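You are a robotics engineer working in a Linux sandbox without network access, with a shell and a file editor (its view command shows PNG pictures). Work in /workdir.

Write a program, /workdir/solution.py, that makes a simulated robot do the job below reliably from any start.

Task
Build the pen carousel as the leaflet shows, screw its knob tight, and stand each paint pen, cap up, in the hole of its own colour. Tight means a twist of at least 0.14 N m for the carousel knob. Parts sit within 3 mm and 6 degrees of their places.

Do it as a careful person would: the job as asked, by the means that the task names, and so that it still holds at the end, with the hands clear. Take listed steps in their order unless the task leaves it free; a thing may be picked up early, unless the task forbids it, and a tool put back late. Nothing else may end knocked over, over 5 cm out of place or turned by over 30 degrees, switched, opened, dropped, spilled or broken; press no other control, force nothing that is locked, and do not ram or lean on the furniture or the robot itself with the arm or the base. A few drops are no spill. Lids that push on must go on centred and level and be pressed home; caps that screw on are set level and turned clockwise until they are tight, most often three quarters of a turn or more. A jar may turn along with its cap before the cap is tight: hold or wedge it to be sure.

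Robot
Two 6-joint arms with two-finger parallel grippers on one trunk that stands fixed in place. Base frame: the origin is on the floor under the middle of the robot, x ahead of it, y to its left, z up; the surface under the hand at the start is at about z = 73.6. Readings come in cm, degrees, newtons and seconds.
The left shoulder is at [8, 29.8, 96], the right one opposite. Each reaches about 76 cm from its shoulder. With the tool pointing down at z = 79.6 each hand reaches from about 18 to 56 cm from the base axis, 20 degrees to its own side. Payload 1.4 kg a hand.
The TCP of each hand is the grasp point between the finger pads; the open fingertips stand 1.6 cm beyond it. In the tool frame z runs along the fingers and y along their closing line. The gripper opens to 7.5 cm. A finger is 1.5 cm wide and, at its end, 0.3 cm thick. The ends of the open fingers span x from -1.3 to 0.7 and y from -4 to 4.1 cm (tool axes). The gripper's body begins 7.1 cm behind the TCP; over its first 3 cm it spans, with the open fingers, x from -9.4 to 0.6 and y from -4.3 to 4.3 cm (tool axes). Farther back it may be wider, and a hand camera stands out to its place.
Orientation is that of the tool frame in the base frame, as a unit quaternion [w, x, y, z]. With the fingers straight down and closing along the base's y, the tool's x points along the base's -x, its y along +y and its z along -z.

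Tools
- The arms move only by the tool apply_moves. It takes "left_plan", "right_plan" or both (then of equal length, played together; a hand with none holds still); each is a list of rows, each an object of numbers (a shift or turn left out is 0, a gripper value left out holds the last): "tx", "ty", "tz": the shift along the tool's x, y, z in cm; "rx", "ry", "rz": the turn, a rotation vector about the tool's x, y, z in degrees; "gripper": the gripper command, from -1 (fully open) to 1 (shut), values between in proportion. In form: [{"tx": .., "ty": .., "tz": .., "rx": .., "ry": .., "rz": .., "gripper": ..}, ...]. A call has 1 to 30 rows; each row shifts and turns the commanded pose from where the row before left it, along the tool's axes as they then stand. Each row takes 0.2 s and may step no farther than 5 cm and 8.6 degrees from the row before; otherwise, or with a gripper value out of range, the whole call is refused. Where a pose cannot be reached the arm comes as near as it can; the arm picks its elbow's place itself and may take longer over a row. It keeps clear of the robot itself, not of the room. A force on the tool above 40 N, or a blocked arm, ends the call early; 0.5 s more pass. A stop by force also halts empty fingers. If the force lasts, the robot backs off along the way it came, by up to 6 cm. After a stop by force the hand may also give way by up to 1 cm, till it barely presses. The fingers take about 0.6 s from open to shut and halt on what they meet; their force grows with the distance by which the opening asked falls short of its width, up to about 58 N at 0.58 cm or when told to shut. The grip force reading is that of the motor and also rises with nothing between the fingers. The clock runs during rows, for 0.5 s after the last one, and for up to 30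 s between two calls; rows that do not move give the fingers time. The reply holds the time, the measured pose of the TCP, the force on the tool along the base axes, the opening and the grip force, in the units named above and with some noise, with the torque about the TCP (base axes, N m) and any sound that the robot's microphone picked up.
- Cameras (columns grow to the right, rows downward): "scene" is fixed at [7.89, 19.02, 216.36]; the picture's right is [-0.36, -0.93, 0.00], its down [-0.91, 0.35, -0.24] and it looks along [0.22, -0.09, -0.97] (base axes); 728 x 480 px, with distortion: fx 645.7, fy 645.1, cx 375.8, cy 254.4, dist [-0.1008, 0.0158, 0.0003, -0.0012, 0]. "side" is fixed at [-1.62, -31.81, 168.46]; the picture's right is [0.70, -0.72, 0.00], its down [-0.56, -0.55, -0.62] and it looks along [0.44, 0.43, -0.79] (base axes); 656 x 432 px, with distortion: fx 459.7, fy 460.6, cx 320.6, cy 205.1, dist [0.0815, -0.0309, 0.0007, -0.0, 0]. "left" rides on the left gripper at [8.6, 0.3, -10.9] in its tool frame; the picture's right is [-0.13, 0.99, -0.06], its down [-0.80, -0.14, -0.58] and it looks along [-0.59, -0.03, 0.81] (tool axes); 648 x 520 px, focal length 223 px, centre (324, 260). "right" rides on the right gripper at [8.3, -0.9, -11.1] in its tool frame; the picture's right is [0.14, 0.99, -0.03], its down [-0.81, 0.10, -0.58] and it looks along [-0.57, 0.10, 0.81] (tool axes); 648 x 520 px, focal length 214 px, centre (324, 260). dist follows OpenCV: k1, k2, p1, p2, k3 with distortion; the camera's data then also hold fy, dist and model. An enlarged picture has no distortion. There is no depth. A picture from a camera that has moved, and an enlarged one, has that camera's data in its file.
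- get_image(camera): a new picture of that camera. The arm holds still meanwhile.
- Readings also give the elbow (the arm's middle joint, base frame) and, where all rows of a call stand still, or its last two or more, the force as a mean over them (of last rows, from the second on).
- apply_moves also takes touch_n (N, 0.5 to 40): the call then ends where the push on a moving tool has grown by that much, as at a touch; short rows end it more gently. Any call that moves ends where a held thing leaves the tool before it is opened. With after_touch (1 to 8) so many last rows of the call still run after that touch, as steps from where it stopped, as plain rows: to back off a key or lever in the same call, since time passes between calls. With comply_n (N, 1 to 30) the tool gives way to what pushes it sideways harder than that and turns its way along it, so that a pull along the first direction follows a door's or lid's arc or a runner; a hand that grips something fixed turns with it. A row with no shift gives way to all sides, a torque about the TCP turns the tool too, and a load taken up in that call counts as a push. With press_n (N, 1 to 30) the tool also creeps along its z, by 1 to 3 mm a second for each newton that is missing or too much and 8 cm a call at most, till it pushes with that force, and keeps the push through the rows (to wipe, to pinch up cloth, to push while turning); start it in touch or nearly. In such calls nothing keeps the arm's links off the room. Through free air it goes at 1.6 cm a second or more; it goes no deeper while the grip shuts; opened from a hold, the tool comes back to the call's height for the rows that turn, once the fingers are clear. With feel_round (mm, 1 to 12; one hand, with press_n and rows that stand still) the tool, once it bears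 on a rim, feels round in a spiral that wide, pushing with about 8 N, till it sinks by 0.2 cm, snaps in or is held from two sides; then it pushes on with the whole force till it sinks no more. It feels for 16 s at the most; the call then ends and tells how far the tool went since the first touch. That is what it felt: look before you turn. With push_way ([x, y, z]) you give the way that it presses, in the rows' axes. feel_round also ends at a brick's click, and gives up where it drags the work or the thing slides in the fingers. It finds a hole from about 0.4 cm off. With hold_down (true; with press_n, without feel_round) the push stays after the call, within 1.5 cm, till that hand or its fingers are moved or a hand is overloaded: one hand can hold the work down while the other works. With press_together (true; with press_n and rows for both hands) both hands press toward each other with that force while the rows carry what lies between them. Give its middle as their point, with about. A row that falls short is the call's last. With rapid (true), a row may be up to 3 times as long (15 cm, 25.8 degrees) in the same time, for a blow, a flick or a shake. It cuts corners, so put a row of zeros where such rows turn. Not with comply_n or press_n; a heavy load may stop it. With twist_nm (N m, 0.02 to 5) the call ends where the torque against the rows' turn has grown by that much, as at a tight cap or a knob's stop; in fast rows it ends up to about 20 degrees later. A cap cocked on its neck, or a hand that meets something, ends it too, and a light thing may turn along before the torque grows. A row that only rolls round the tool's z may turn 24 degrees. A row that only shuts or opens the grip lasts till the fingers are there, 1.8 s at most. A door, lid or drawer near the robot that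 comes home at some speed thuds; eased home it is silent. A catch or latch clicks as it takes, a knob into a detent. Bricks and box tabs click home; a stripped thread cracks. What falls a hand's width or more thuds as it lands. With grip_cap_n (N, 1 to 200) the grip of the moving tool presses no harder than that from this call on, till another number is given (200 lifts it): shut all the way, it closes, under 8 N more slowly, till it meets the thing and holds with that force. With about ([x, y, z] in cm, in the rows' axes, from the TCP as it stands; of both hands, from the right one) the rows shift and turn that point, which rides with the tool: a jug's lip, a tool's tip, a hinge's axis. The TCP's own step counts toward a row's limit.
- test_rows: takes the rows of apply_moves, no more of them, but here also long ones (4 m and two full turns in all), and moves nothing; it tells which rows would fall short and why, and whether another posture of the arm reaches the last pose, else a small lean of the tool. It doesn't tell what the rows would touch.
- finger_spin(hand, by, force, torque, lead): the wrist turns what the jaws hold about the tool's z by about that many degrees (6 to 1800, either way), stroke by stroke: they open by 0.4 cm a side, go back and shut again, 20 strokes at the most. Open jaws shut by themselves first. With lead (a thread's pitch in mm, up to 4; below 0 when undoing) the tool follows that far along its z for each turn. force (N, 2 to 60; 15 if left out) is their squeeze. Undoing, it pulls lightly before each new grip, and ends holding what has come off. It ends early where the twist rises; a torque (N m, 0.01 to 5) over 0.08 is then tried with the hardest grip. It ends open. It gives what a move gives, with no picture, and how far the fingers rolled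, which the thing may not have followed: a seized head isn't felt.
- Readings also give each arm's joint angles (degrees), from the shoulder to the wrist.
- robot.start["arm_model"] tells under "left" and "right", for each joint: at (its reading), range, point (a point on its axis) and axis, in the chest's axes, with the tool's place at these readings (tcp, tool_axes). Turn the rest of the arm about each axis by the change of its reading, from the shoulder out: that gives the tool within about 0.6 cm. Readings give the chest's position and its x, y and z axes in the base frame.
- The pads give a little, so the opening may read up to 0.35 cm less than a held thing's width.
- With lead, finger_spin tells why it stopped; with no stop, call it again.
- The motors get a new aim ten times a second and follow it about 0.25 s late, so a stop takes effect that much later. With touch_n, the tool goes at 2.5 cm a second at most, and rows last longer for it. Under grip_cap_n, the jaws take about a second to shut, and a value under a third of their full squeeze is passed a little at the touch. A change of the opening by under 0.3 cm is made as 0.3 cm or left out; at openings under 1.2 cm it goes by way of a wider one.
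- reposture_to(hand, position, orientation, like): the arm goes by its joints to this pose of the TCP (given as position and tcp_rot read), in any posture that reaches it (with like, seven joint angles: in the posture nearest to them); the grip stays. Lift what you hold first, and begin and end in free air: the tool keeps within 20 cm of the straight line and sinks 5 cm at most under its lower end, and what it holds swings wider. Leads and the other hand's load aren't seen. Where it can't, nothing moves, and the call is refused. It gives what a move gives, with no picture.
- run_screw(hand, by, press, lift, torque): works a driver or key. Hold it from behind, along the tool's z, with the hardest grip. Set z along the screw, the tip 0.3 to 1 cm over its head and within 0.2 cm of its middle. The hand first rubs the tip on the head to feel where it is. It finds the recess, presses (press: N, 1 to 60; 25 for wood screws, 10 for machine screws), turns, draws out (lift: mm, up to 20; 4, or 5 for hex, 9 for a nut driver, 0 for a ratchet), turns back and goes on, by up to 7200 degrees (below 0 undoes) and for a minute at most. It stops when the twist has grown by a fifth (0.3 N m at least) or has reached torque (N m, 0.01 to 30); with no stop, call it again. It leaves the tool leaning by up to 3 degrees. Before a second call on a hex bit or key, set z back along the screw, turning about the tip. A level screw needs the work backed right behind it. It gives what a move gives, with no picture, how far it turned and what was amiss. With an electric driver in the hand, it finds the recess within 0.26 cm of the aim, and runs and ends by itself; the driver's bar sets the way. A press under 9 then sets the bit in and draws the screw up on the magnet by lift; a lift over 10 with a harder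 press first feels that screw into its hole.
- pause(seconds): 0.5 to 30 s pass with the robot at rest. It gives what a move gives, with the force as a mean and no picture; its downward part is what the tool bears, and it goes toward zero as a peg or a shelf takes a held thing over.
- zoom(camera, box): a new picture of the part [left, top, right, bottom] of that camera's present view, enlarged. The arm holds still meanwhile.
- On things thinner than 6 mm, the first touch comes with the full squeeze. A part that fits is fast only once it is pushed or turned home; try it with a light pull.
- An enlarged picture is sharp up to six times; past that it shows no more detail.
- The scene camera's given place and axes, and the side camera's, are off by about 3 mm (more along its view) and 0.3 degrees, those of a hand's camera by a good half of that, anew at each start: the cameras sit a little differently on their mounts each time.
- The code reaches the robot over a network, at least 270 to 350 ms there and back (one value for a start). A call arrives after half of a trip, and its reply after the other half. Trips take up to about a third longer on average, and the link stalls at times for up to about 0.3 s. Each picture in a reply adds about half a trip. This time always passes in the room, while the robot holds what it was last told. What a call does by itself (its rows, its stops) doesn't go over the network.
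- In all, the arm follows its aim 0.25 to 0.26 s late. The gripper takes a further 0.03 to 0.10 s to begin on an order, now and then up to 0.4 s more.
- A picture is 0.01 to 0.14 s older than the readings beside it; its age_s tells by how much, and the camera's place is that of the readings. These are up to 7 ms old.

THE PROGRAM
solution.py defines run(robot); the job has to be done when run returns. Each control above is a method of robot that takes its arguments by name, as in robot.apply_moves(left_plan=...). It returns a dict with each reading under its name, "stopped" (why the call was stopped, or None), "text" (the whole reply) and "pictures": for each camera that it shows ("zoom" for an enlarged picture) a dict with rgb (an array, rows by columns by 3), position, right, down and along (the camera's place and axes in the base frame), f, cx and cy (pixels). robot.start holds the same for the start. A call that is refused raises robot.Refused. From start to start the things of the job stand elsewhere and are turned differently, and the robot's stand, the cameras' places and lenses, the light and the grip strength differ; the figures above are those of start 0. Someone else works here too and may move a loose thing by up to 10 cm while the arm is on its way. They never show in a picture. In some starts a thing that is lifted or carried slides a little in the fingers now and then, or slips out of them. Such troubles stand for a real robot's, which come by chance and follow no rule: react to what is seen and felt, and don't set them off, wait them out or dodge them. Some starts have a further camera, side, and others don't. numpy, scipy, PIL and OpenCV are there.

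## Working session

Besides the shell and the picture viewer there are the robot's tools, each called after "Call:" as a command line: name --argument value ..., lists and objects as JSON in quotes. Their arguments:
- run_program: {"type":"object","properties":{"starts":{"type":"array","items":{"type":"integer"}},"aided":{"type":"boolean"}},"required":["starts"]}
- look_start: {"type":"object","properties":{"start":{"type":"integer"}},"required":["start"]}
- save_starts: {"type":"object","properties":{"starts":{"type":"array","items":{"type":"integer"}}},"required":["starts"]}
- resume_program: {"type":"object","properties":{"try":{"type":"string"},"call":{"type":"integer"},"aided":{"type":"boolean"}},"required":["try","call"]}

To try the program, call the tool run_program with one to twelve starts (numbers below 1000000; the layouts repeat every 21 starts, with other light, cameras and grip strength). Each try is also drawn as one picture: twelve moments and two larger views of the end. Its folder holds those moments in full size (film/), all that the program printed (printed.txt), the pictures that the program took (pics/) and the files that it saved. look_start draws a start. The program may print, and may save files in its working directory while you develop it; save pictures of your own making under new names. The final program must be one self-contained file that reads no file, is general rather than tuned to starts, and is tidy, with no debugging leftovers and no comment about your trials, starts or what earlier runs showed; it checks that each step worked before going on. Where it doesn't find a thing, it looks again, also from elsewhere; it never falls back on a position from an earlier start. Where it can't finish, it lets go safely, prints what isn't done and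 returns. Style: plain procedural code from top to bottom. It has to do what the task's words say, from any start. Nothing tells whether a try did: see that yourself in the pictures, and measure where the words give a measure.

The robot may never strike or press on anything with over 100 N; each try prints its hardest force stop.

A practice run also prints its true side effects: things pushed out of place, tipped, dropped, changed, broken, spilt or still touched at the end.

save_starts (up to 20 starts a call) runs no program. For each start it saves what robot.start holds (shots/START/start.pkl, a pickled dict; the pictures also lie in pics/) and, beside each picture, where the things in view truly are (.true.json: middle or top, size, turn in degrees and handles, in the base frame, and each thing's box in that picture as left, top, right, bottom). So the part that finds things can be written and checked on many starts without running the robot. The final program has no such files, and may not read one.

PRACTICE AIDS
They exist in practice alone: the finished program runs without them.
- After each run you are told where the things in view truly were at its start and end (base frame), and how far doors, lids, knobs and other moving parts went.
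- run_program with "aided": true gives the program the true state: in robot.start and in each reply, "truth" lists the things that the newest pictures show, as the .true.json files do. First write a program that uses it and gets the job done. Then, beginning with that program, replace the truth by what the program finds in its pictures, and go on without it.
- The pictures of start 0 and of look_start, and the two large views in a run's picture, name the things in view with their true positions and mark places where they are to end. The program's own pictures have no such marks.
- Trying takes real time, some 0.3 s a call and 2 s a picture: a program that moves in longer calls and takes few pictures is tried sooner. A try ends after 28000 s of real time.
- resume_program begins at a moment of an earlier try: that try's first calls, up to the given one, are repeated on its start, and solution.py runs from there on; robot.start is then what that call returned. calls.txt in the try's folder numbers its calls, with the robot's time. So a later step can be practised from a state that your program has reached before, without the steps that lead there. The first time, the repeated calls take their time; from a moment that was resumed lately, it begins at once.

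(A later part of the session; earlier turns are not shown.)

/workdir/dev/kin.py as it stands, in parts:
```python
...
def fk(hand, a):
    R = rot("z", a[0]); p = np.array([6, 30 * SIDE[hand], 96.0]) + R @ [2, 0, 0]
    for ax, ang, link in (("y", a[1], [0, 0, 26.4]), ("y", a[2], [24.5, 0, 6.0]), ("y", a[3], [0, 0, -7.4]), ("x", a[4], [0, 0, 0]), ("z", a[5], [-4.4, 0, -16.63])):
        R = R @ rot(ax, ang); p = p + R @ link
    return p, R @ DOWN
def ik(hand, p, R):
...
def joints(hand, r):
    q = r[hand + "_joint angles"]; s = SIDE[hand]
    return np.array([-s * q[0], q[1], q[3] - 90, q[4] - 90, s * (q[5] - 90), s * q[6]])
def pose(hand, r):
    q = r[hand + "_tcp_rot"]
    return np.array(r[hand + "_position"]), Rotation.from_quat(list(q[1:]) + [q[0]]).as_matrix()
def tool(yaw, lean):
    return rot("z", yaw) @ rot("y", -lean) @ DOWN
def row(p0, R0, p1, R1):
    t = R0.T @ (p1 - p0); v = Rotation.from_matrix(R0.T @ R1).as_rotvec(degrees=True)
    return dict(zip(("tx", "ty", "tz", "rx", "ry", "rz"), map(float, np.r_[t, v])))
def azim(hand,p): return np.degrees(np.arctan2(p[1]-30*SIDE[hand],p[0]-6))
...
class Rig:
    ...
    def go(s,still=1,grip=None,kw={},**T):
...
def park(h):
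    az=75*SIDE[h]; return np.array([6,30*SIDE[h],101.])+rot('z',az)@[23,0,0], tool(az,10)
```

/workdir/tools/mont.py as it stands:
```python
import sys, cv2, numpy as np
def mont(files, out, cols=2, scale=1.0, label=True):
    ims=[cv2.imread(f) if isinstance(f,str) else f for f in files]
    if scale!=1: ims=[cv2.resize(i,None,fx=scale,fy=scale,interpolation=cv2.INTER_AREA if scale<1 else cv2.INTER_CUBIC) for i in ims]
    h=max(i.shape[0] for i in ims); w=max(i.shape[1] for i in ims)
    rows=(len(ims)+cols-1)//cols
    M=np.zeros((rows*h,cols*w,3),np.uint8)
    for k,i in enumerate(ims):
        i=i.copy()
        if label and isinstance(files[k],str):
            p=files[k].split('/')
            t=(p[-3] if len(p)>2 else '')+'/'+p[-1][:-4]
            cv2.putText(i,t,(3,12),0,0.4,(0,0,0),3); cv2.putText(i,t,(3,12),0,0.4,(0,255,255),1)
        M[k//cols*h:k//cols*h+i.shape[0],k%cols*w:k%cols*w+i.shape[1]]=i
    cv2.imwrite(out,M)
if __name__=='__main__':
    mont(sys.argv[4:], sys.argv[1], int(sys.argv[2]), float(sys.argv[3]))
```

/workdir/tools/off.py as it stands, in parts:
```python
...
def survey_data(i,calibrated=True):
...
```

```bash
cd /workdir && cat src/30_pictures.py src/40_calib.py tools/off.py tools/t_cal.py tools/lg.py
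```

```text
# ---------------------------------------------------------------- pictures

def camera_pose(picture):
    pose = shift(picture["position"])
    u, _, v = np.linalg.svd(np.stack([picture[k] for k in ("right", "down", "along")], 1))
    pose[:3, :3] = u @ v
    return pose


def project(view, points):
    """Pixel indices of points in a view."""
    local = (np.asarray(points, float) - view.pose[:3, 3]) @ view.pose[:3, :3]
    return view.f * local[..., :2] / np.maximum(local[..., 2:], 0.1) + view.centre


def rays(view, pixels):
    flat = (np.asarray(pixels, float) - view.centre) / view.f
    return unit(flat @ view.pose[:3, :2].T + view.pose[:3, 2])


def at_height(view, points, z):
    """Where the camera's rays through points meet the height z."""
    eye = view.pose[:3, 3]
    way = np.asarray(points, float) - eye
    return eye + way * ((z - eye[2]) / way[..., 2])[..., None]


def sample(image, pixels):
    pixels = np.asarray(pixels, np.float32)
    grid = pixels.reshape(len(pixels), -1, 2)
    return cv2.remap(image, grid, None, cv2.INTER_LINEAR).reshape(pixels.shape[:-1] + image.shape[2:])


def in_picture(view, pixels, margin=2):
    height, width = view.rgb.shape[:2]
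    return ((pixels > margin) & (pixels < np.array([width, height]) - 1 - margin)).all(-1)


def grey(rgb):
    return cv2.cvtColor(rgb, cv2.COLOR_RGB2GRAY)


PLAN_CORNER, PLAN_STEP, PLAN_SIZE = np.array([12.0, -62.0]), 0.1, (700, 1440)


def plan_view(view, image, z):
    """An image of the view, redrawn as a plan of the table at height z: x along its columns, y along its rows."""
    grid = np.c_[PLAN_STEP * np.eye(3)[:, :2], np.r_[PLAN_CORNER, z] - view.pose[:3, 3]]
    lens = np.array([[view.f, 0, view.centre[0]], [0, view.f, view.centre[1]], [0, 0, 1]])
    warp = lens @ view.pose[:3, :3].T @ grid
    plan = cv2.warpPerspective(image, warp, PLAN_SIZE, flags=cv2.INTER_LINEAR | cv2.WARP_INVERSE_MAP)
    plan[warp[2, 0] * np.arange(PLAN_SIZE[0]) + warp[2, 2] < -warp[2, 1] * np.arange(PLAN_SIZE[1])[:, None]] = 0
    return plan


def from_plan(pixels, z):
    xy = PLAN_CORNER + PLAN_STEP * np.asarray(pixels, float)
    return np.concatenate([xy, np.full(xy.shape[:-1] + (1,), z)], -1)


def to_plan(points):
    return (np.asarray(points)[..., :2] - PLAN_CORNER) / PLAN_STEP


# ---------------------------------------------------------------- calibration of the arms and cameras

def gripper_mask(views):
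    """The pixels of a hand's camera that stay dark in all its views: the gripper itself."""
    brightest = np.sort([grey(v.rgb) for v in views], 0)[-2]
    dark = cv2.morphologyEx((brightest < 0.7 * np.median(brightest)).astype(np.uint8), cv2.MORPH_OPEN, np.ones((3, 3)))
    return cv2.dilate(dark, np.ones((15, 15))) > 0


def features(view, hidden, z):
    """SIFT features of a view as it is and of its plan of the table: (pixels, descriptors, plan pixels) of each."""
    sift = cv2.SIFT_create(900, contrastThreshold=0.02, enable_precise_upscale=True)
    image, free = grey(view.rgb), np.uint8(~hidden)
    near = np.zeros(PLAN_SIZE[::-1], np.uint8)
    cv2.circle(near, to_plan(view.pose[:3, 3]).astype(int).tolist(), int(0.2 * view.f / PLAN_STEP), 1, -1)
    near &= cv2.erode(plan_view(view, free, z), np.ones((15, 15)))
    x, y, w, h = cv2.boundingRect(near)
    window = np.s_[y:y + max(h, 16), x:x + max(w, 16)]
    found = []
    for on_plan, picture, mask in ((False, image, free), (True, plan_view(view, image, z)[window], near[window])):
        keys, words = sift.detectAndCompute(picture, mask)
        spots = np.array([k.pt for k in keys]).reshape(-1, 2) + np.multiply(on_plan, [x, y])
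        words = np.sqrt(words / words.sum(1, keepdims=True)) if keys else np.zeros((0, 128))
        found.append((project(view, from_plan(spots, z)) if on_plan else spots, np.float16(words), spots))
    return found


def match_features(view_a, view_b, a, b, on_plan):
    """Pairs of indices of the features that look alike and fit one motion between the views."""
    if min(len(a[0]), len(b[0])) < 8:
        return []
    likeness = np.float32(a[1]) @ np.float32(b[1]).T
    if on_plan:
        for k in (0, 1):
            likeness[np.abs(np.float32(a[2][:, k, None]) - np.float32(b[2][:, k])) > 7 / PLAN_STEP] = 0.7
    rows = np.arange(len(likeness))
    best, back = likeness.argmax(1), likeness.argmax(0)
    first = likeness[rows, best]
    likeness[rows, best] = 0
    rows = rows[(1 - first < 0.52 * (1 - likeness.max(1))) & (back[best] == rows) & (first > 0.9)]
    if len(rows) < 10:
        return []
    flat_a, flat_b = (a[0][rows] - view_a.centre) / view_a.f, (b[0][best[rows]] - view_b.centre) / view_b.f
    fits = cv2.findEssentialMat(flat_a, flat_b, np.eye(3), cv2.RANSAC, 0.99, 0.004, 60)[1]
    if fits is None or fits.sum() < 10:
        return []
    return [(i, best[i]) for i in rows[fits[:, 0] > 0]]


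def find_tracks(views, found):
    """Points seen in three or more views: their places, and rows of (view, point, pixel)."""
    parent = {}

    def root(key):
        while parent.setdefault(key, key) != key:
            key = parent[key]
        return key

    for i in range(len(views)):
        for j in range(i):
            for kind in (0, 1) if views[i].camera in SIDE or views[j].camera in SIDE else ():
                for a, b in match_features(views[i], views[j], found[i][kind], found[j][kind], kind):
                    parent[root((i, *found[i][kind][0][a]))] = root((j, *found[j][kind][0][b]))
    tracks = {}
    for key in list(parent):
        tracks.setdefault(root(key), []).append(key)
    points, sightings = [], []
    for track in tracks.values():
        if len(track) < 3 or len({key[0] for key in track}) < len(track):
            continue
        eyes = np.array([views[key[0]].pose[:3, 3] for key in track])
        ways = np.array([rays(views[key[0]], key[1:]) for key in track])
        across = np.eye(3) - ways[:, :, None] * ways[:, None]
        point = np.linalg.solve(across.sum(0) + 1e-9 * np.eye(3), np.einsum("nij,nj->i", across, eyes))
        if (unit(point - eyes) * ways).sum(1).min() > 0.99 and norm(point - eyes).min() > 8 and (ways @ ways.T).min() < 0.99:
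            sightings += [(key[0], len(points), *key[1:]) for key in track]
            points.append(point)
    return np.array(points), np.array(sightings)


def view_poses(job, views, unknowns):
    """The cameras' true poses, given both arms' errors and the scene camera's in one vector."""
    poses = np.tile(job.mount["scene"] @ to_pose(unknowns[-6:]), (len(views), 1, 1))
    for hand, errors in zip(SIDE, unknowns[:-6].reshape(2, -1)):
        own = [i for i, v in enumerate(views) if v.camera == hand]
        joints, play = [views[i].joints for i in own], np.array([views[i].play for i in own])
        poses[own] = true_pose(hand, errors, joints, play) @ job.mount[hand]
    return poses


def adjust_bundle(job, views, points, sightings):
    """Fits the arms' and the scene camera's errors to the tracks; gives them and the median miss in pixels."""
    prior = np.r_[ERROR_SPREAD, ERROR_SPREAD, 0.25, 0.25, 0.4, 0.25, 0.25, 0.25] ** -2.0
    unknowns = np.zeros(len(prior))
    seen_in, seen = sightings[:, 0].astype(int), sightings[:, 1].astype(int)
    focal = np.array([v.f for v in views])[seen_in, None]
    flat = (sightings[:, 2:] - np.array([v.centre for v in views])[seen_in]) / focal
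    gain = np.minimum(focal, 900)
    for step in range(22):
        poses = view_poses(job, views, unknowns)
        if step % 6 == 0:
            rates = np.array([view_poses(job, views, unknowns + e) - poses for e in 1e-4 * np.eye(len(prior))]) * 1e4
            spin = rates[..., :3, :3] @ poses[:, :3, :3].transpose(0, 2, 1)
            by_unknown = np.concatenate([rates[..., :3, 3], spin[..., [2, 0, 1], [1, 2, 0]]], -1).reshape(len(prior), -1)
        way, axes = points[seen] - poses[seen_in, :3, 3], poses[seen_in, :3, :3].transpose(0, 2, 1)
        local = np.einsum("nij,nj->ni", axes, way)
        depth = np.maximum(local[:, 2:], 3)
        miss = (local[:, :2] / depth - flat) * gain
        weight = 1 / np.hypot(1, norm(miss) / max(0.5, 15 * 0.75 ** step))[:, None]
        by_point = (axes[:, :2] - (local[:, :2] / depth)[..., None] * axes[:, 2:]) * (weight * gain / depth)[..., None]
        rows = np.concatenate([-by_point, np.cross(by_point, way[:, None]), by_point, (miss * weight)[..., None]], 2)
        products = rows.transpose(0, 2, 1) @ rows
        of_view, of_point = np.zeros((len(views), 6, 10)), np.zeros((len(points), 3, 4))
        np.add.at(of_view, seen_in, products[:, :6])
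        np.add.at(of_point, seen, products[:, 6:9, 6:])
        mixed = np.zeros((len(points), 3, len(views), 6))
        mixed[seen, :, seen_in] = products[:, 6:9, :6]
        mixed = np.concatenate([mixed.reshape(len(points), 3, -1), of_point[..., 3:]], 2)
        solved = np.linalg.inv(of_point[..., :3] + 1e-3 * np.eye(3)) @ mixed
        system = -mixed[..., :-1].reshape(3 * len(points), -1).T @ solved.reshape(3 * len(points), -1)
        for i, block in enumerate(of_view):
            system[6 * i:6 * i + 6, 6 * i:6 * i + 6] += block[:, :6]
            system[6 * i:6 * i + 6, -1] += block[:, 9]
        change = -np.linalg.solve(by_unknown @ system[:, :-1] @ by_unknown.T + np.diag(prior),
                                  by_unknown @ system[:, -1] + prior * unknowns)
        unknowns += change
        points = points - solved @ np.r_[change @ by_unknown, 1]
    return unknowns, np.median(norm(miss))
import sys,glob,time,pickle; sys.path.insert(0,'/workdir/tools')
import numpy as np
from lg import load,mont
np.set_printoptions(precision=2, suppress=True, linewidth=200)
for _f in sorted(glob.glob('/workdir/src/[0-8]*.py')): exec(compile(open(_f).read(),_f,'exec'))
from scipy.spatial.transform import Rotation
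def rpose(h,r):
    q=r[h+'_tcp_rot'];P=shift(r[h+'_position']);P[:3,:3]=Rotation.from_quat(list(q[1:])+[q[0]]).as_matrix();return P
def survey_data(i,calibrated=True):
    L=load(f'S{i}');job=SimpleNamespace(mount={'scene':camera_pose(L[0]['pic'])},z=75.,scale=1.)
    for h in SIDE:
        M=[inv(rpose(h,e['read']))@camera_pose(e['pic']) for e in L if e['cam']==h and e['tag']=='cal']
        job.mount[h]=M[0]@to_pose(np.mean([to_six(inv(M[0])@m) for m in M],0))
    V=[];last={'left':75,'right':-75};play={}
    for e in L[1:]:
        c=e['pic'];v=SimpleNamespace(camera=e['cam'],rgb=c['rgb'],pose=camera_pose(c),f=c['f'],centre=np.array([c['cx'],c['cy']])-.5,tag=e['tag'],hands=[])
        if v.camera in SIDE:
            h=v.camera;v.joints=arm_joints(h,v.pose@inv(job.mount[h]))
            if e['tag']=='cal': play[h]=np.sign(v.joints[0]-last[h]);last[h]=v.joints[0]
            v.play=play[h]
        V.append(v)
    T={t['name']:t for t in L[0]['truth']}
    if calibrated:
        u=pickle.load(open(f'/workdir/runs/S{i}/cal.pkl','rb'))
        for v,p in zip(V,view_poses(job,V,u)):
            v.pose=p
            if v.camera in SIDE: v.hands=[(p@inv(job.mount[v.camera]),7.5)]
        job.errors=dict(zip(SIDE,u[:-6].reshape(2,-1)))
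    return job,V,T
from off import *
for i in map(int,sys.argv[1:]):
    job,V,T=survey_data(i,False);t=time.process_time()
    V=[v for v in V if v.tag in('cal','tile')]
    M={h:gripper_mask([v for v in V if v.camera==h]) for h in SIDE}
    F=[features(v,M.get(v.camera,np.zeros(v.rgb.shape[:2],bool)),75.5) for v in V];t1=time.process_time()
    P,S=find_tracks(V,F);t2=time.process_time()
    u,m=adjust_bundle(job,V,P,S);t3=time.process_time()
    sc=np.array([v.camera=='scene' for v in V])[S[:,0].astype(int)]
    print(i,len(P),len(S),'scene',sc.sum(),'low',(P[S[sc,1].astype(int),2]<79).sum(),f'miss {m:.2f} t {t1-t:.1f} {t2-t1:.1f} {t3-t2:.1f}','scene',u[-6:],'mask',M['left'].mean().round(2),M['right'].mean().round(2),u[[21,49]])
    pickle.dump(u,open(f'/workdir/runs/S{i}/cal.pkl','wb'))
import pickle, cv2, numpy as np, sys
sys.path.insert(0,'/workdir/dev'); sys.path.insert(0,'/workdir/tools')
from mont import mont
def load(run):
    L=pickle.load(open(f'/workdir/runs/{run}/log.pkl','rb'))
    for e in L: e['pic']['rgb']=cv2.imdecode(e['pic']['rgb'],1)[...,::-1].copy()
    return L
def bgr(e): return e['pic']['rgb'][...,::-1].copy()
```

```bash
cd /workdir && cat dev/kin.py dev/e3.py; ls runs | head -80
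```

```text
import numpy as np, time, pickle, cv2
from scipy.spatial.transform import Rotation
np.set_printoptions(precision=2, suppress=True, linewidth=200)
SIDE = {"left": 1, "right": -1}
DOWN = np.diag([-1.0, 1.0, -1.0])
def rot(axis, deg):
    return Rotation.from_rotvec(np.radians(deg) * np.eye(3)["xyz".index(axis)]).as_matrix()
def fk(hand, a):
    R = rot("z", a[0]); p = np.array([6, 30 * SIDE[hand], 96.0]) + R @ [2, 0, 0]
    for ax, ang, link in (("y", a[1], [0, 0, 26.4]), ("y", a[2], [24.5, 0, 6.0]), ("y", a[3], [0, 0, -7.4]), ("x", a[4], [0, 0, 0]), ("z", a[5], [-4.4, 0, -16.63])):
        R = R @ rot(ax, ang); p = p + R @ link
    return p, R @ DOWN
def ik(hand, p, R):
    w = p - R @ [4.4, 0, 16.63] - [6, 30 * SIDE[hand], 96.0]
    a1 = np.degrees(np.arctan2(w[1], w[0]))
    pitch, a5, a6 = Rotation.from_matrix(rot("z", -a1) @ R @ DOWN).as_euler("YXZ", degrees=True)
    r = np.hypot(w[0], w[1]) - 2 + 7.4 * np.sin(np.radians(pitch)); z = w[2] + 7.4 * np.cos(np.radians(pitch))
    L1, L2 = 26.4, np.hypot(24.5, 6); d = np.hypot(r, z)
    if d > L1 + L2 or d < 3: return None
    bend = np.degrees(np.arccos((d * d - L1 * L1 - L2 * L2) / (2 * L1 * L2)))
    a2 = np.degrees(np.arctan2(r, z) - np.arccos((d * d + L1 * L1 - L2 * L2) / (2 * d * L1)))
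    a3 = bend - np.degrees(np.arctan2(24.5, 6))
    return np.array([a1, a2, a3, pitch - a2 - a3, a5, a6])
def joints(hand, r):
    q = r[hand + "_joint angles"]; s = SIDE[hand]
    return np.array([-s * q[0], q[1], q[3] - 90, q[4] - 90, s * (q[5] - 90), s * q[6]])
def pose(hand, r):
    q = r[hand + "_tcp_rot"]
    return np.array(r[hand + "_position"]), Rotation.from_quat(list(q[1:]) + [q[0]]).as_matrix()
def tool(yaw, lean):
    return rot("z", yaw) @ rot("y", -lean) @ DOWN
def row(p0, R0, p1, R1):
    t = R0.T @ (p1 - p0); v = Rotation.from_matrix(R0.T @ R1).as_rotvec(degrees=True)
    return dict(zip(("tx", "ty", "tz", "rx", "ry", "rz"), map(float, np.r_[t, v])))
def azim(hand,p): return np.degrees(np.arctan2(p[1]-30*SIDE[hand],p[0]-6))
def project(cam, P):
    d = np.asarray(P, float) - cam["position"]
    z = d @ cam["along"]; x = d @ cam["right"] / z; y = d @ cam["down"] / z
    if "dist" in cam:
        k1, k2, p1, p2, k3 = cam["dist"]; r2 = x * x + y * y; g = 1 + r2 * (k1 + r2 * (k2 + r2 * k3))
        x, y = x * g + 2 * p1 * x * y + p2 * (r2 + 2 * x * x), y * g + p1 * (r2 + 2 * y * y) + 2 * p2 * x * y
    return np.stack([cam["cx"] + cam["f"] * x, cam["cy"] + cam.get("fy", cam["f"]) * y], -1)
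class Rig:
    def __init__(s,robot):
        s.robot=robot; s.cmd={h:pose(h,robot.start) for h in SIDE}; s.last=robot.start; s.log=[]
    def go(s,still=1,grip=None,kw={},**T):
        A={h:(ik(h,*s.cmd[h]),ik(h,np.array(T[h][0],float),T[h][1])) for h in T}
        n=max(int(max(np.abs(A[h][1]-A[h][0]).max()/4,np.linalg.norm(T[h][0]-s.cmd[h][0])/2.5))+1 for h in T)
        plans={}
        for h in T:
            rows=[]
            for k in range(1,n+1):
                nx=fk(h,A[h][0]+(A[h][1]-A[h][0])*k/n);rows.append(row(*s.cmd[h],*nx));s.cmd[h]=nx
            plans[h]=rows+[{"tx":0} for _ in range(still)]
            if grip is not None:
                for r in plans[h]: r['gripper']=grip
        for i in range(0,n+still,30):
            s.last=s.robot.apply_moves(**{h+"_plan":plans[h][i:i+30] for h in T},**kw)
            if s.last['stopped']: print('STOP',s.last['stopped'])
        return s.last
    def pic(s,cam,box=None,tag=''):
        r=s.robot.zoom(camera=cam,box=[int(b) for b in box]) if box is not None else s.robot.get_image(camera=cam)
        c=r['pictures']['zoom' if box is not None else cam]
        d=dict(c); d['rgb']=cv2.imencode('.png',c['rgb'][...,::-1])[1]
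        s.log.append(dict(cam=cam,box=box,tag=tag,pic=d,truth=r.get('truth'),read={k:v for k,v in s.last.items() if k not in('pictures','text','truth')}))
        return c
    def zoom_at(s,cam,P,times,tag=''):
        c=s.robot.start['pictures'][cam]
        if cam in SIDE:
            p0,R0=pose(cam,s.robot.start);p,R=pose(cam,s.last)
            P=R0@R.T@(np.array(P)-p)+p0
        u=project(c,P);H,W=c['rgb'].shape[:2];w=W/times;h=H/times
        l=np.clip(u[0]-w/2,0,W-w);t=np.clip(u[1]-h/2,0,H-h)
        return s.pic(cam,[l,t,l+w,t+h],tag)
    def save(s): pickle.dump(s.log,open('log.pkl','wb'))
def park(h):
    az=75*SIDE[h]; return np.array([6,30*SIDE[h],101.])+rot('z',az)@[23,0,0], tool(az,10)
VIEWS=[(-20,30,98,10,0),(-8,32,102,35,30),(-3,24,97,40,-25),(-16,18,101,20,-40),(-4,14,98,25,10),(-22,10,97,5,25),
       (-12,6,103,45,-10),(-3,2,97,35,35),(-15,-2,97,20,0),(-6,0,100,45,-30),(-20,16,96,35,45),(-12,26,97,15,-15)]
def run(robot):
    g=Rig(robot)
    g.go(left=park('left'),right=park('right'))
    c=g.pic('scene',tag='full')
    T={t['name']:np.array(t['centre']) for t in g.log[-1]['truth']}
    H,W=c['rgb'].shape[:2]
    G=np.array([[x,y,75] for x in range(20,73,4) for y in range(-52,77,4)]);U=project(c,G)
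    for i in range(3):
        for j in range(3):
            b=[max(0,i*W/3-4),max(0,j*H/3-3),min(W,(i+1)*W/3+4),min(H,(j+1)*H/3+3)]
            if ((U>b[:2])&(U<b[2:])).all(1).any(): g.pic('scene',b,'tile')
    mid=(T['pen tray']+T['colour wheel'])/2
    u=T['pen tray']-T['colour wheel'];u[2]=0;u*=np.sign(u[1])/np.linalg.norm(u);v=np.array([u[1],-u[0],0])
    pens=np.array([T[n] for n in T if 'paint' in n]);l=(pens-mid)@u>0
    for tag,P in (('wheel',T['colour wheel']),('tray',T['pen tray']),('base',mid-3*v+[0,0,3]),('rack',pens[l].mean(0)),('rack',pens[~l].mean(0))): g.zoom_at('scene',P,4.5,tag)
    g.zoom_at('scene',mid+v*24+[0,0,12],3,'leaflet')
    for h in SIDE:
        for k,(dv,du,z,lean,yaw) in enumerate(VIEWS):
            p=mid+(dv-2)*v+du*SIDE[h]*u;p[2]=z
            while True:
                R=tool(azim(h,p)+yaw*SIDE[h],lean);a=ik(h,p,R)
                if a is not None and a[3]<-5 and a[2]>-55: break
                p=p-rot('z',azim(h,p))@[1,0,0]
            g.go(**{h:(p,R)},still=2);g.pic(h,tag='cal')
            if k in (3,8): g.zoom_at(h,mid-3*v+[0,0,7],2.5,'base')
            if k==5: g.zoom_at(h,T['long spacer'],4,'long');g.zoom_at(h,T['nib dish'],4,'dish')
        g.go(**{h:park(h)})
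    g.save()
002_start0
003_start0
004_start0
005_start0
005_start1
005_start5
006_start21
006_start22
006_start23
006_start24
006_start25
006_start26
006_start27
006_start28
006_start29
006_start30
006_start31
006_start32
007_start33
007_start34
007_start35
007_start36
007_start37
007_start38
007_start39
007_start40
S21
S22
S23
S24
S25
S26
S27
S28
S29
S30
S31
S32
S33
S34
S35
S36
S37
S38
S39
S40
```

View /workdir/start0/pics/000_scene.png

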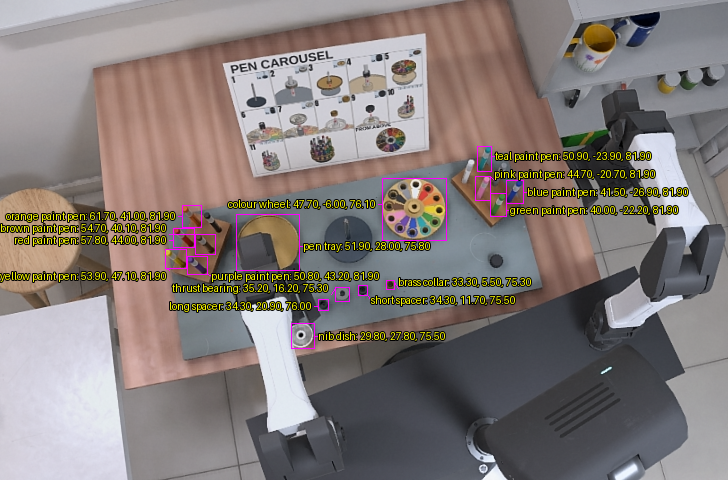

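View /workdir/start0/pics/000_side.png

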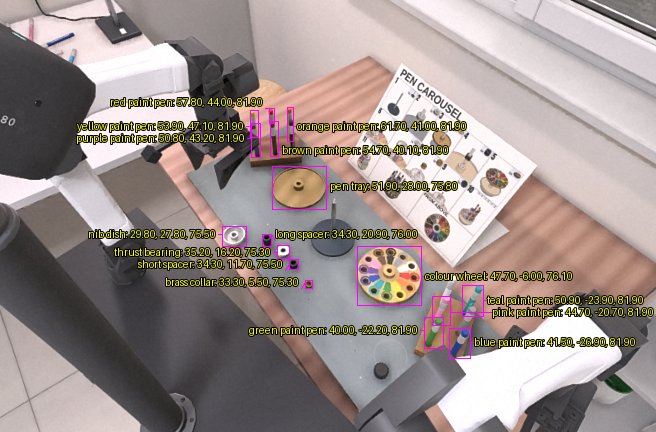

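```bash
cd /workdir && cat > tools/v1.py <<'E'
from off import *
job,V,T=survey_data(21)
print([(i,v.camera,v.tag) for i,v in enumerate(V)])
ims=[v.rgb[...,::-1].copy() for v in V if v.tag in('wheel','tray','base','rack','leaflet','long','dish')]
mont(ims[:12],'/workdir/v/a.png',4,0.7)
for n,t in T.items(): print(n,t)
E
cd tools && python3 v1.py
```

```text
[(0, 'scene', 'tile'), (1, 'scene', 'tile'), (2, 'scene', 'tile'), (3, 'scene', 'tile'), (4, 'scene', 'tile'), (5, 'scene', 'tile'), (6, 'scene', 'tile'), (7, 'scene', 'tile'), (8, 'scene', 'tile'), (9, 'scene', 'wheel'), (10, 'scene', 'tray'), (11, 'scene', 'base'), (12, 'scene', 'rack'), (13, 'scene', 'rack'), (14, 'scene', 'leaflet'), (15, 'left', 'cal'), (16, 'left', 'cal'), (17, 'left', 'cal'), (18, 'left', 'cal'), (19, 'left', 'base'), (20, 'left', 'cal'), (21, 'left', 'cal'), (22, 'left', 'long'), (23, 'left', 'dish'), (24, 'left', 'cal'), (25, 'left', 'cal'), (26, 'left', 'cal'), (27, 'left', 'base'), (28, 'left', 'cal'), (29, 'left', 'cal'), (30, 'left', 'cal'), (31, 'right', 'cal'), (32, 'right', 'cal'), (33, 'right', 'cal'), (34, 'right', 'cal'), (35, 'right', 'base'), (36, 'right', 'cal'), (37, 'right', 'cal'), (38, 'right', 'long'), (39, 'right', 'dish'), (40, 'right', 'cal'), (41, 'right', 'cal'), (42, 'right', 'cal'), (43, 'right', 'base'), (44, 'right', 'cal'), (45, 'right', 'cal'), (46, 'right', 'cal')]
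thrust bearing {'name': 'thrust bearing', 'centre': [35.2, 16.2, 75.3], 'size': [3.0, 3.0, 1.0], 'yaw': 35.0, 'tilt': 0, 'foot_top_z': [74.8, 75.7]}
pen tray {'name': 'pen tray', 'centre': [51.8, 28.0, 75.8], 'size': [14.4, 14.4, 2.2], 'yaw': 15.0, 'tilt': 0, 'foot_top_z': [74.8, 76.9]}
short spacer {'name': 'short spacer', 'centre': [34.3, 11.7, 75.5], 'size': [2.0, 2.0, 1.6], 'yaw': 39.0, 'tilt': 0, 'foot_top_z': [74.8, 76.3]}
colour wheel {'name': 'colour wheel', 'centre': [47.7, -6.0, 76.1], 'size': [14.6, 14.6, 2.8], 'yaw': -146.0, 'tilt': 0, 'foot_top_z': [74.8, 77.5]}
long spacer {'name': 'long spacer', 'centre': [34.3, 21.0, 76.0], 'size': [2.0, 2.0, 2.6], 'yaw': 82.0, 'tilt': 0, 'foot_top_z': [74.8, 77.3]}
nib dish {'name': 'nib dish', 'centre': [29.8, 27.8, 75.5], 'size': [5.4, 5.4, 1.6], 'yaw': 86.0, 'tilt': 0, 'foot_top_z': [74.8, 76.3]}
brass collar {'name': 'brass collar', 'centre': [33.2, 5.5, 75.3], 'size': [1.8, 1.8, 1.0], 'yaw': 163.0, 'tilt': 0, 'foot_top_z': [74.8, 75.7]}
red paint pen {'name': 'red paint pen', 'centre': [57.7, 44.0, 81.9], 'size': [1.2, 1.2, 13.5], 'yaw': 124.0, 'tilt': 0, 'foot_top_z': [75.1, 88.6]}
orange paint pen {'name': 'orange paint pen', 'centre': [61.7, 41.0, 81.9], 'size': [1.2, 1.2, 13.5], 'yaw': -54.0, 'tilt': 0, 'foot_top_z': [75.1, 88.6]}
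yellow paint pen {'name': 'yellow paint pen', 'centre': [53.8, 47.1, 81.9], 'size': [1.2, 1.2, 13.5], 'yaw': -20.0, 'tilt': 0, 'foot_top_z': [75.1, 88.6]}
green paint pen {'name': 'green paint pen', 'centre': [40.0, -22.2, 81.9], 'size': [1.2, 1.2, 13.5], 'yaw': 115.0, 'tilt': 0, 'foot_top_z': [75.1, 88.6]}
teal paint pen {'name': 'teal paint pen', 'centre': [50.9, -23.9, 81.9], 'size': [1.2, 1.2, 13.5], 'yaw': -70.0, 'tilt': 0, 'foot_top_z': [75.1, 88.6]}
blue paint pen {'name': 'blue paint pen', 'centre': [41.5, -26.9, 81.9], 'size': [1.2, 1.2, 13.5], 'yaw': 111.0, 'tilt': 0, 'foot_top_z': [75.1, 88.6]}
purple paint pen {'name': 'purple paint pen', 'centre': [50.8, 43.2, 81.9], 'size': [1.2, 1.2, 13.5], 'yaw': 168.0, 'tilt': 0, 'foot_top_z': [75.1, 88.6]}
pink paint pen {'name': 'pink paint pen', 'centre': [44.7, -20.7, 81.9], 'size': [1.2, 1.2, 13.5], 'yaw': -1.0, 'tilt': 0, 'foot_top_z': [75.1, 88.6]}
brown paint pen {'name': 'brown paint pen', 'centre': [54.7, 40.1, 81.9], 'size': [1.2, 1.2, 13.5], 'yaw': -113.0, 'tilt': 0, 'foot_top_z': [75.1, 88.6]}
```

View /workdir/v/a.png

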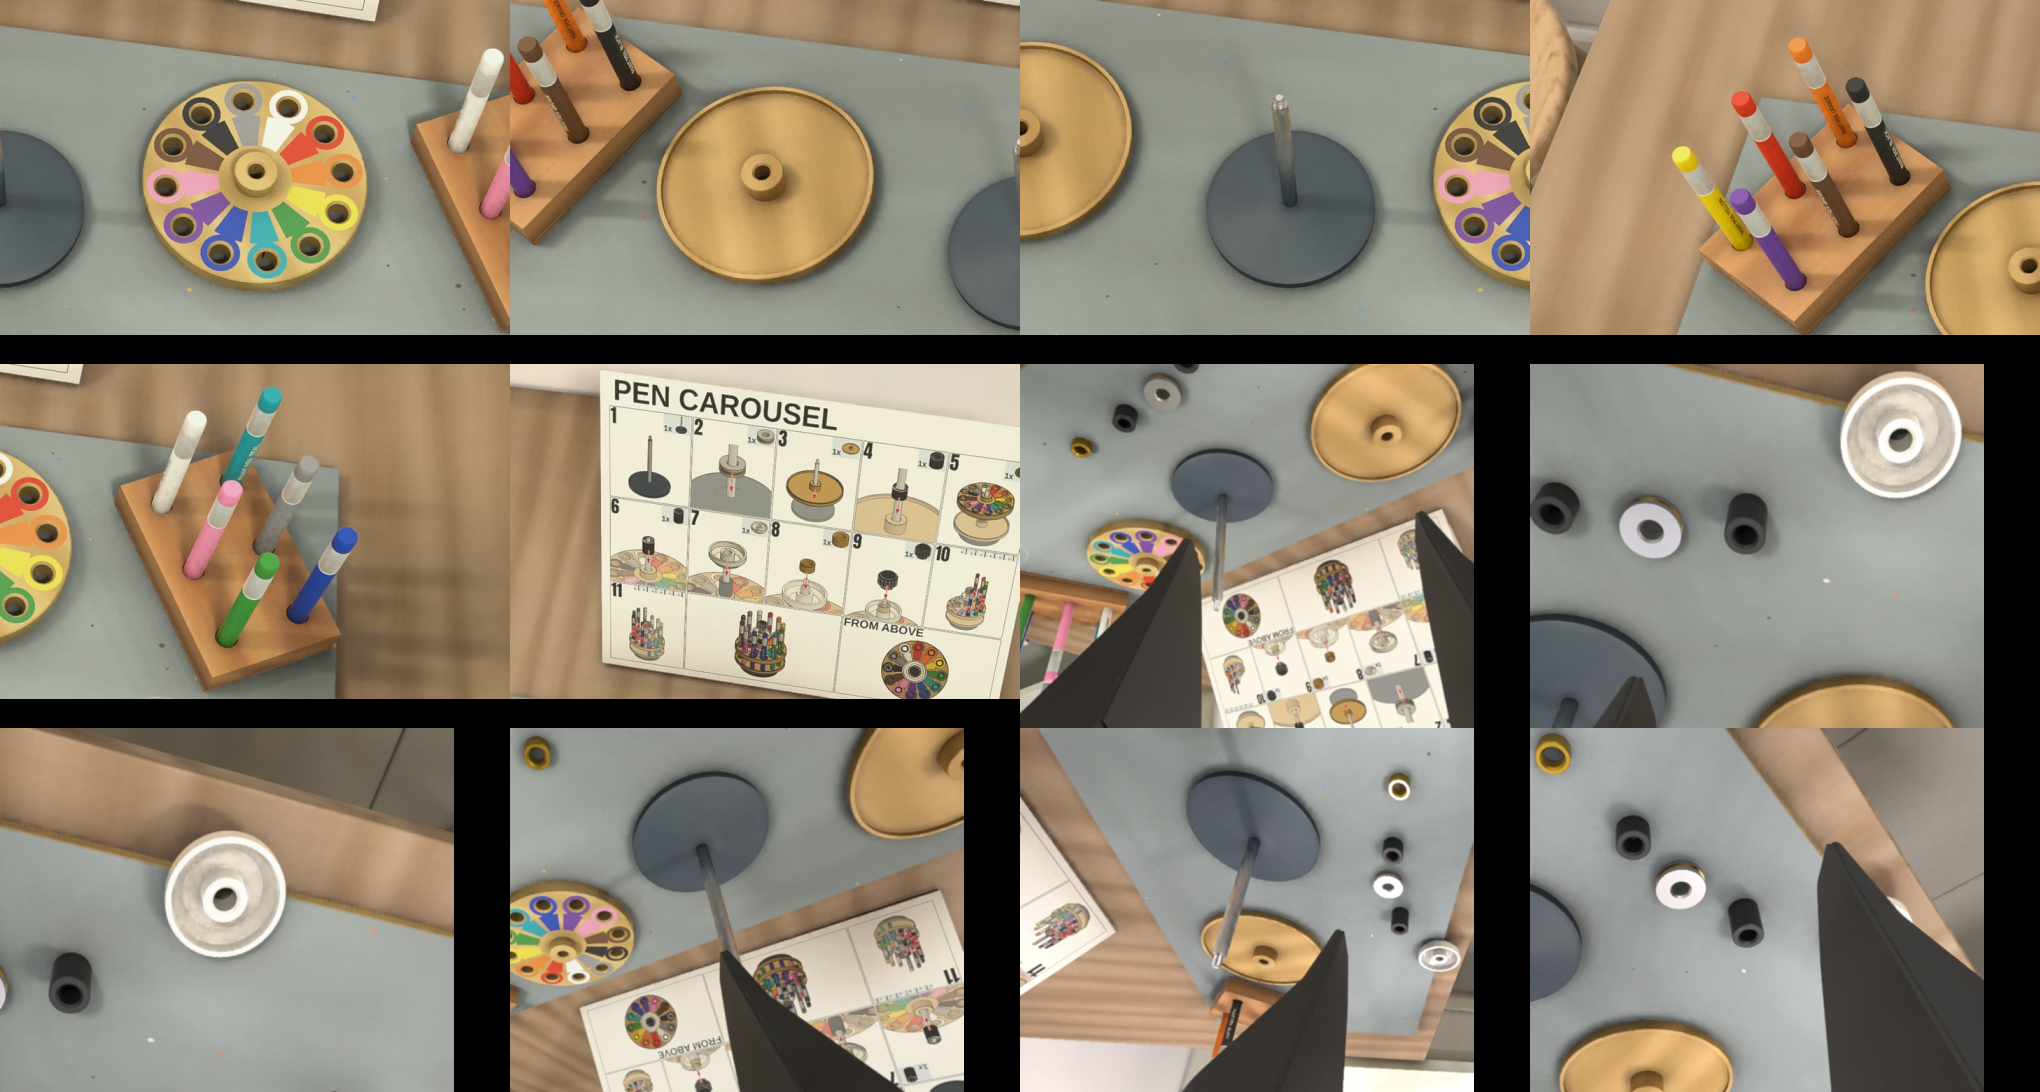

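```bash
cd /workdir && cat > dev/e4.py <<'E'
def run(robot):
    g=Rig(robot);h='left';rng=np.random.default_rng(0);log=[]
    def step(a,n=1,still=0):
        a0=ik(h,*g.cmd[h]);rows=[]
        for k in range(1,n+1):
            nx=fk(h,a0+(a-a0)*k/n);rows.append(row(*g.cmd[h],*nx));g.cmd[h]=nx
        r=robot.apply_moves(left_plan=rows+[{'tx':0}]*still)
        log.append(dict(cmd=a.copy(),got=ik(h,*pose(h,r)),q=joints(h,r),n=n,still=still,t=r['t'],F=r['left_force'],M=r['left_wrist_torque'],p=r['left_position'],pc=g.cmd[h][0]))
    p=np.array([42,15,104.]);g.go(left=(p,tool(azim(h,p),30)),right=park('right'))
    a=ik(h,*g.cmd[h]);a0=a.copy()
    for k in range(4): step(a)
    for sg in (1,-1,1):
        for k in range(14):
            a=a+sg*0.08;step(a)
    for k in range(4): step(a)
    for size in (0.15,0.4,1,3):
        for k in range(14):
            a=a0+rng.normal(size=6)*size;step(a,n=(1 if size<1 else 4)*(1+2*(k%2)))
            if k%3==0: step(a)
    pickle.dump(log,open('fr.pkl','wb'))
E
cat dev/kin.py dev/e4.py > solution.py
```

```text
(no output)
```

Call:
run_program --starts '[0,1,5]' --aided true

```text
start 0: the program ran to its end; ended at 187 s after 127 calls; force stops 0; side effects: none; picture: runs/008_start0/film.png
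truly, at the start (base frame, cm): thrust bearing middle [35.2, 16.2, 75.3], turned 35.0 degrees; pen tray middle [51.9, 28.0, 75.8], turned 15.0 degrees; short spacer middle [34.3, 11.7, 75.5], turned 39.0 degrees; colour wheel middle [47.7, -6.0, 76.1], turned -146.0 degrees; long spacer middle [34.3, 20.9, 76.0], turned 82.0 degrees; nib dish middle [29.8, 27.8, 75.5], turned 86.0 degrees; brass collar middle [33.3, 5.5, 75.3], turned 163.0 degrees; red paint pen middle [57.8, 44.0, 81.9], turned 124.0 degrees; orange paint pen middle [61.7, 41.0, 81.9], turned -54.0 degrees; yellow paint pen middle [53.9, 47.1, 81.9], turned -20.0 degrees; green paint pen middle [40.0, -22.2, 81.9], turned 115.0 degrees; teal paint pen middle [50.9, -23.9, 81.9], turned -70.0 degrees; blue paint pen middle [41.5, -26.9, 81.9], turned 111.0 degrees; purple paint pen middle [50.8, 43.2, 81.9], turned 168.0 degrees; pink paint pen middle [44.7, -20.7, 81.9], turned -1.0 degrees; brown paint pen middle [54.7, 40.1, 81.9], turned -113.0 degrees
truly, at the end (base frame, cm): thrust bearing middle [35.2, 16.2, 75.3], turned 35.0 degrees; pen tray middle [51.9, 28.0, 75.8], turned 15.0 degrees; short spacer middle [34.3, 11.7, 75.5], turned 39.0 degrees; colour wheel middle [47.7, -6.0, 76.1], turned -146.0 degrees; long spacer middle [34.3, 20.9, 76.0], turned 82.0 degrees; nib dish middle [29.8, 27.8, 75.5], turned 86.0 degrees; brass collar middle [33.3, 5.5, 75.3], turned 163.0 degrees; red paint pen middle [57.8, 44.0, 81.9], turned 124.0 degrees; orange paint pen middle [61.7, 41.0, 81.9], turned -54.0 degrees; yellow paint pen middle [53.9, 47.1, 81.9], turned -20.0 degrees; green paint pen middle [40.0, -22.2, 81.9], turned 115.0 degrees; teal paint pen middle [50.9, -23.9,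 81.9], turned -70.0 degrees; blue paint pen middle [41.5, -26.9, 81.9], turned 111.0 degrees; purple paint pen middle [50.8, 43.2, 81.9], turned 168.0 degrees; pink paint pen middle [44.7, -20.7, 81.9], turned -1.0 degrees; brown paint pen middle [54.7, 40.1, 81.9], turned -113.0 degrees

start 1: the program ran to its end; ended at 190 s after 127 calls; force stops 0; side effects: none; picture: runs/008_start1/film.png
truly, at the start (base frame, cm): thrust bearing middle [38.0, 0.6, 74.8], turned 76.0 degrees; pen tray middle [50.8, 17.6, 75.4], turned 29.0 degrees; short spacer middle [25.9, 9.9, 74.1], turned 108.0 degrees; colour wheel middle [58.1, -16.7, 75.7], turned -154.0 degrees; long spacer middle [36.1, 5.5, 75.6], turned -128.0 degrees; nib dish middle [32.7, 25.0, 75.1], turned 15.0 degrees; brass collar middle [37.9, -3.0, 74.8], turned 102.0 degrees; red paint pen middle [54.3, -31.3, 81.4], turned -102.0 degrees; orange paint pen middle [46.9, 37.6, 81.4], turned 159.0 degrees; yellow paint pen middle [59.3, -30.7, 81.4], turned 29.0 degrees; green paint pen middle [37.3, 35.3, 81.4], turned 120.0 degrees; teal paint pen middle [59.9, -35.6, 81.4], turned -92.0 degrees; blue paint pen middle [64.8, -35.0, 81.4], turned 45.0 degrees; purple paint pen middle [42.1, 36.5, 81.4], turned -61.0 degrees; pink paint pen middle [43.3, 31.6, 81.4], turned -178.0 degrees; brown paint pen middle [48.1, 32.8, 81.4], turned 83.0 degrees
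truly, at the end (base frame, cm): thrust bearing middle [38.0, 0.6, 74.8], turned 76.0 degrees; pen tray middle [50.8, 17.6, 75.4], turned 29.0 degrees; short spacer middle [25.9, 9.9, 74.1], turned 108.0 degrees; colour wheel middle [58.1, -16.7, 75.7], turned -154.0 degrees; long spacer middle [36.1, 5.5, 75.6], turned -128.0 degrees; nib dish middle [32.7, 25.0, 75.1], turned 15.0 degrees; brass collar middle [37.9, -3.0, 74.8], turned 102.0 degrees; red paint pen middle [54.3, -31.3, 81.4], turned -102.0 degrees; orange paint pen middle [46.9, 37.6, 81.4], turned 159.0 degrees; yellow paint pen middle [59.3, -30.7, 81.4], turned 29.0 degrees; green paint pen middle [37.3, 35.3, 81.4], turned 120.0 degrees; teal paint pen middle [59.9, -35.6, 81.4], turned -92.0 degrees; blue paint pen middle [64.8, -35.0, 81.4], turned 45.0 degrees; purple paint pen middle [42.1, 36.5, 81.4], turned -61.0 degrees; pink paint pen middle [43.3, 31.6, 81.4], turned -178.0 degrees; brown paint pen middle [48.1, 32.8, 81.4], turned 83.0 degrees

start 5: the program ran to its end; ended at 185 s after 127 calls; force stops 0; side effects: none; picture: runs/008_start5/film.png
truly, at the start (base frame, cm): thrust bearing middle [39.1, -1.8, 75.5], turned 123.0 degrees; pen tray middle [60.5, 9.6, 76.1], turned -93.0 degrees; short spacer middle [36.0, -43.0, 74.6], turned -31.0 degrees; colour wheel middle [49.7, -21.8, 76.4], turned 37.0 degrees; long spacer middle [41.3, 10.5, 76.3], turned -119.0 degrees; nib dish middle [39.8, 21.5, 75.8], turned 13.0 degrees; brass collar middle [37.0, -5.3, 75.5], turned 155.0 degrees; red paint pen middle [42.3, -34.3, 82.3], turned 57.0 degrees; orange paint pen middle [47.0, -39.6, 82.3], turned 10.0 degrees; yellow paint pen middle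 [65.9, 31.3, 82.3], turned -118.0 degrees; green paint pen middle [60.3, 26.8, 82.3], turned 115.0 degrees; teal paint pen middle [55.9, 32.4, 82.3], turned 126.0 degrees; blue paint pen middle [55.3, 27.4, 82.3], turned -77.0 degrees; purple paint pen middle [52.0, -39.9, 82.3], turned 37.0 degrees; pink paint pen middle [42.0, -39.3, 82.3], turned -37.0 degrees; brown paint pen middle [47.3, -34.6, 82.3], turned 121.0 degrees
truly, at the end (base frame, cm): thrust bearing middle [39.1, -1.8, 75.5], turned 123.0 degrees; pen tray middle [60.5, 9.6, 76.1], turned -93.0 degrees; short spacer middle [36.0, -43.0, 74.6], turned -31.0 degrees; colour wheel middle [49.7, -21.8, 76.4], turned 37.0 degrees; long spacer middle [41.3, 10.5, 76.3], turned -119.0 degrees; nib dish middle [39.8, 21.5, 75.8], turned 13.0 degrees; brass collar middle [37.0, -5.3, 75.5], turned 155.0 degrees; red paint pen middle [42.3, -34.3, 82.3], turned 57.0 degrees; orange paint pen middle [47.0, -39.6, 82.3], turned 10.0 degrees; yellow paint pen middle [65.9, 31.3, 82.3], turned -118.0 degrees; green paint pen middle [60.3, 26.8, 82.3], turned 115.0 degrees; teal paint pen middle [55.9, 32.4, 82.3], turned 126.0 degrees; blue paint pen middle [55.3, 27.4, 82.3], turned -77.0 degrees; purple paint pen middle [52.0, -39.9, 82.3], turned 37.0 degrees; pink paint pen middle [42.0, -39.3, 82.3], turned -37.0 degrees; brown paint pen middle [47.3, -34.6, 82.3], turned 121.0 degrees
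```

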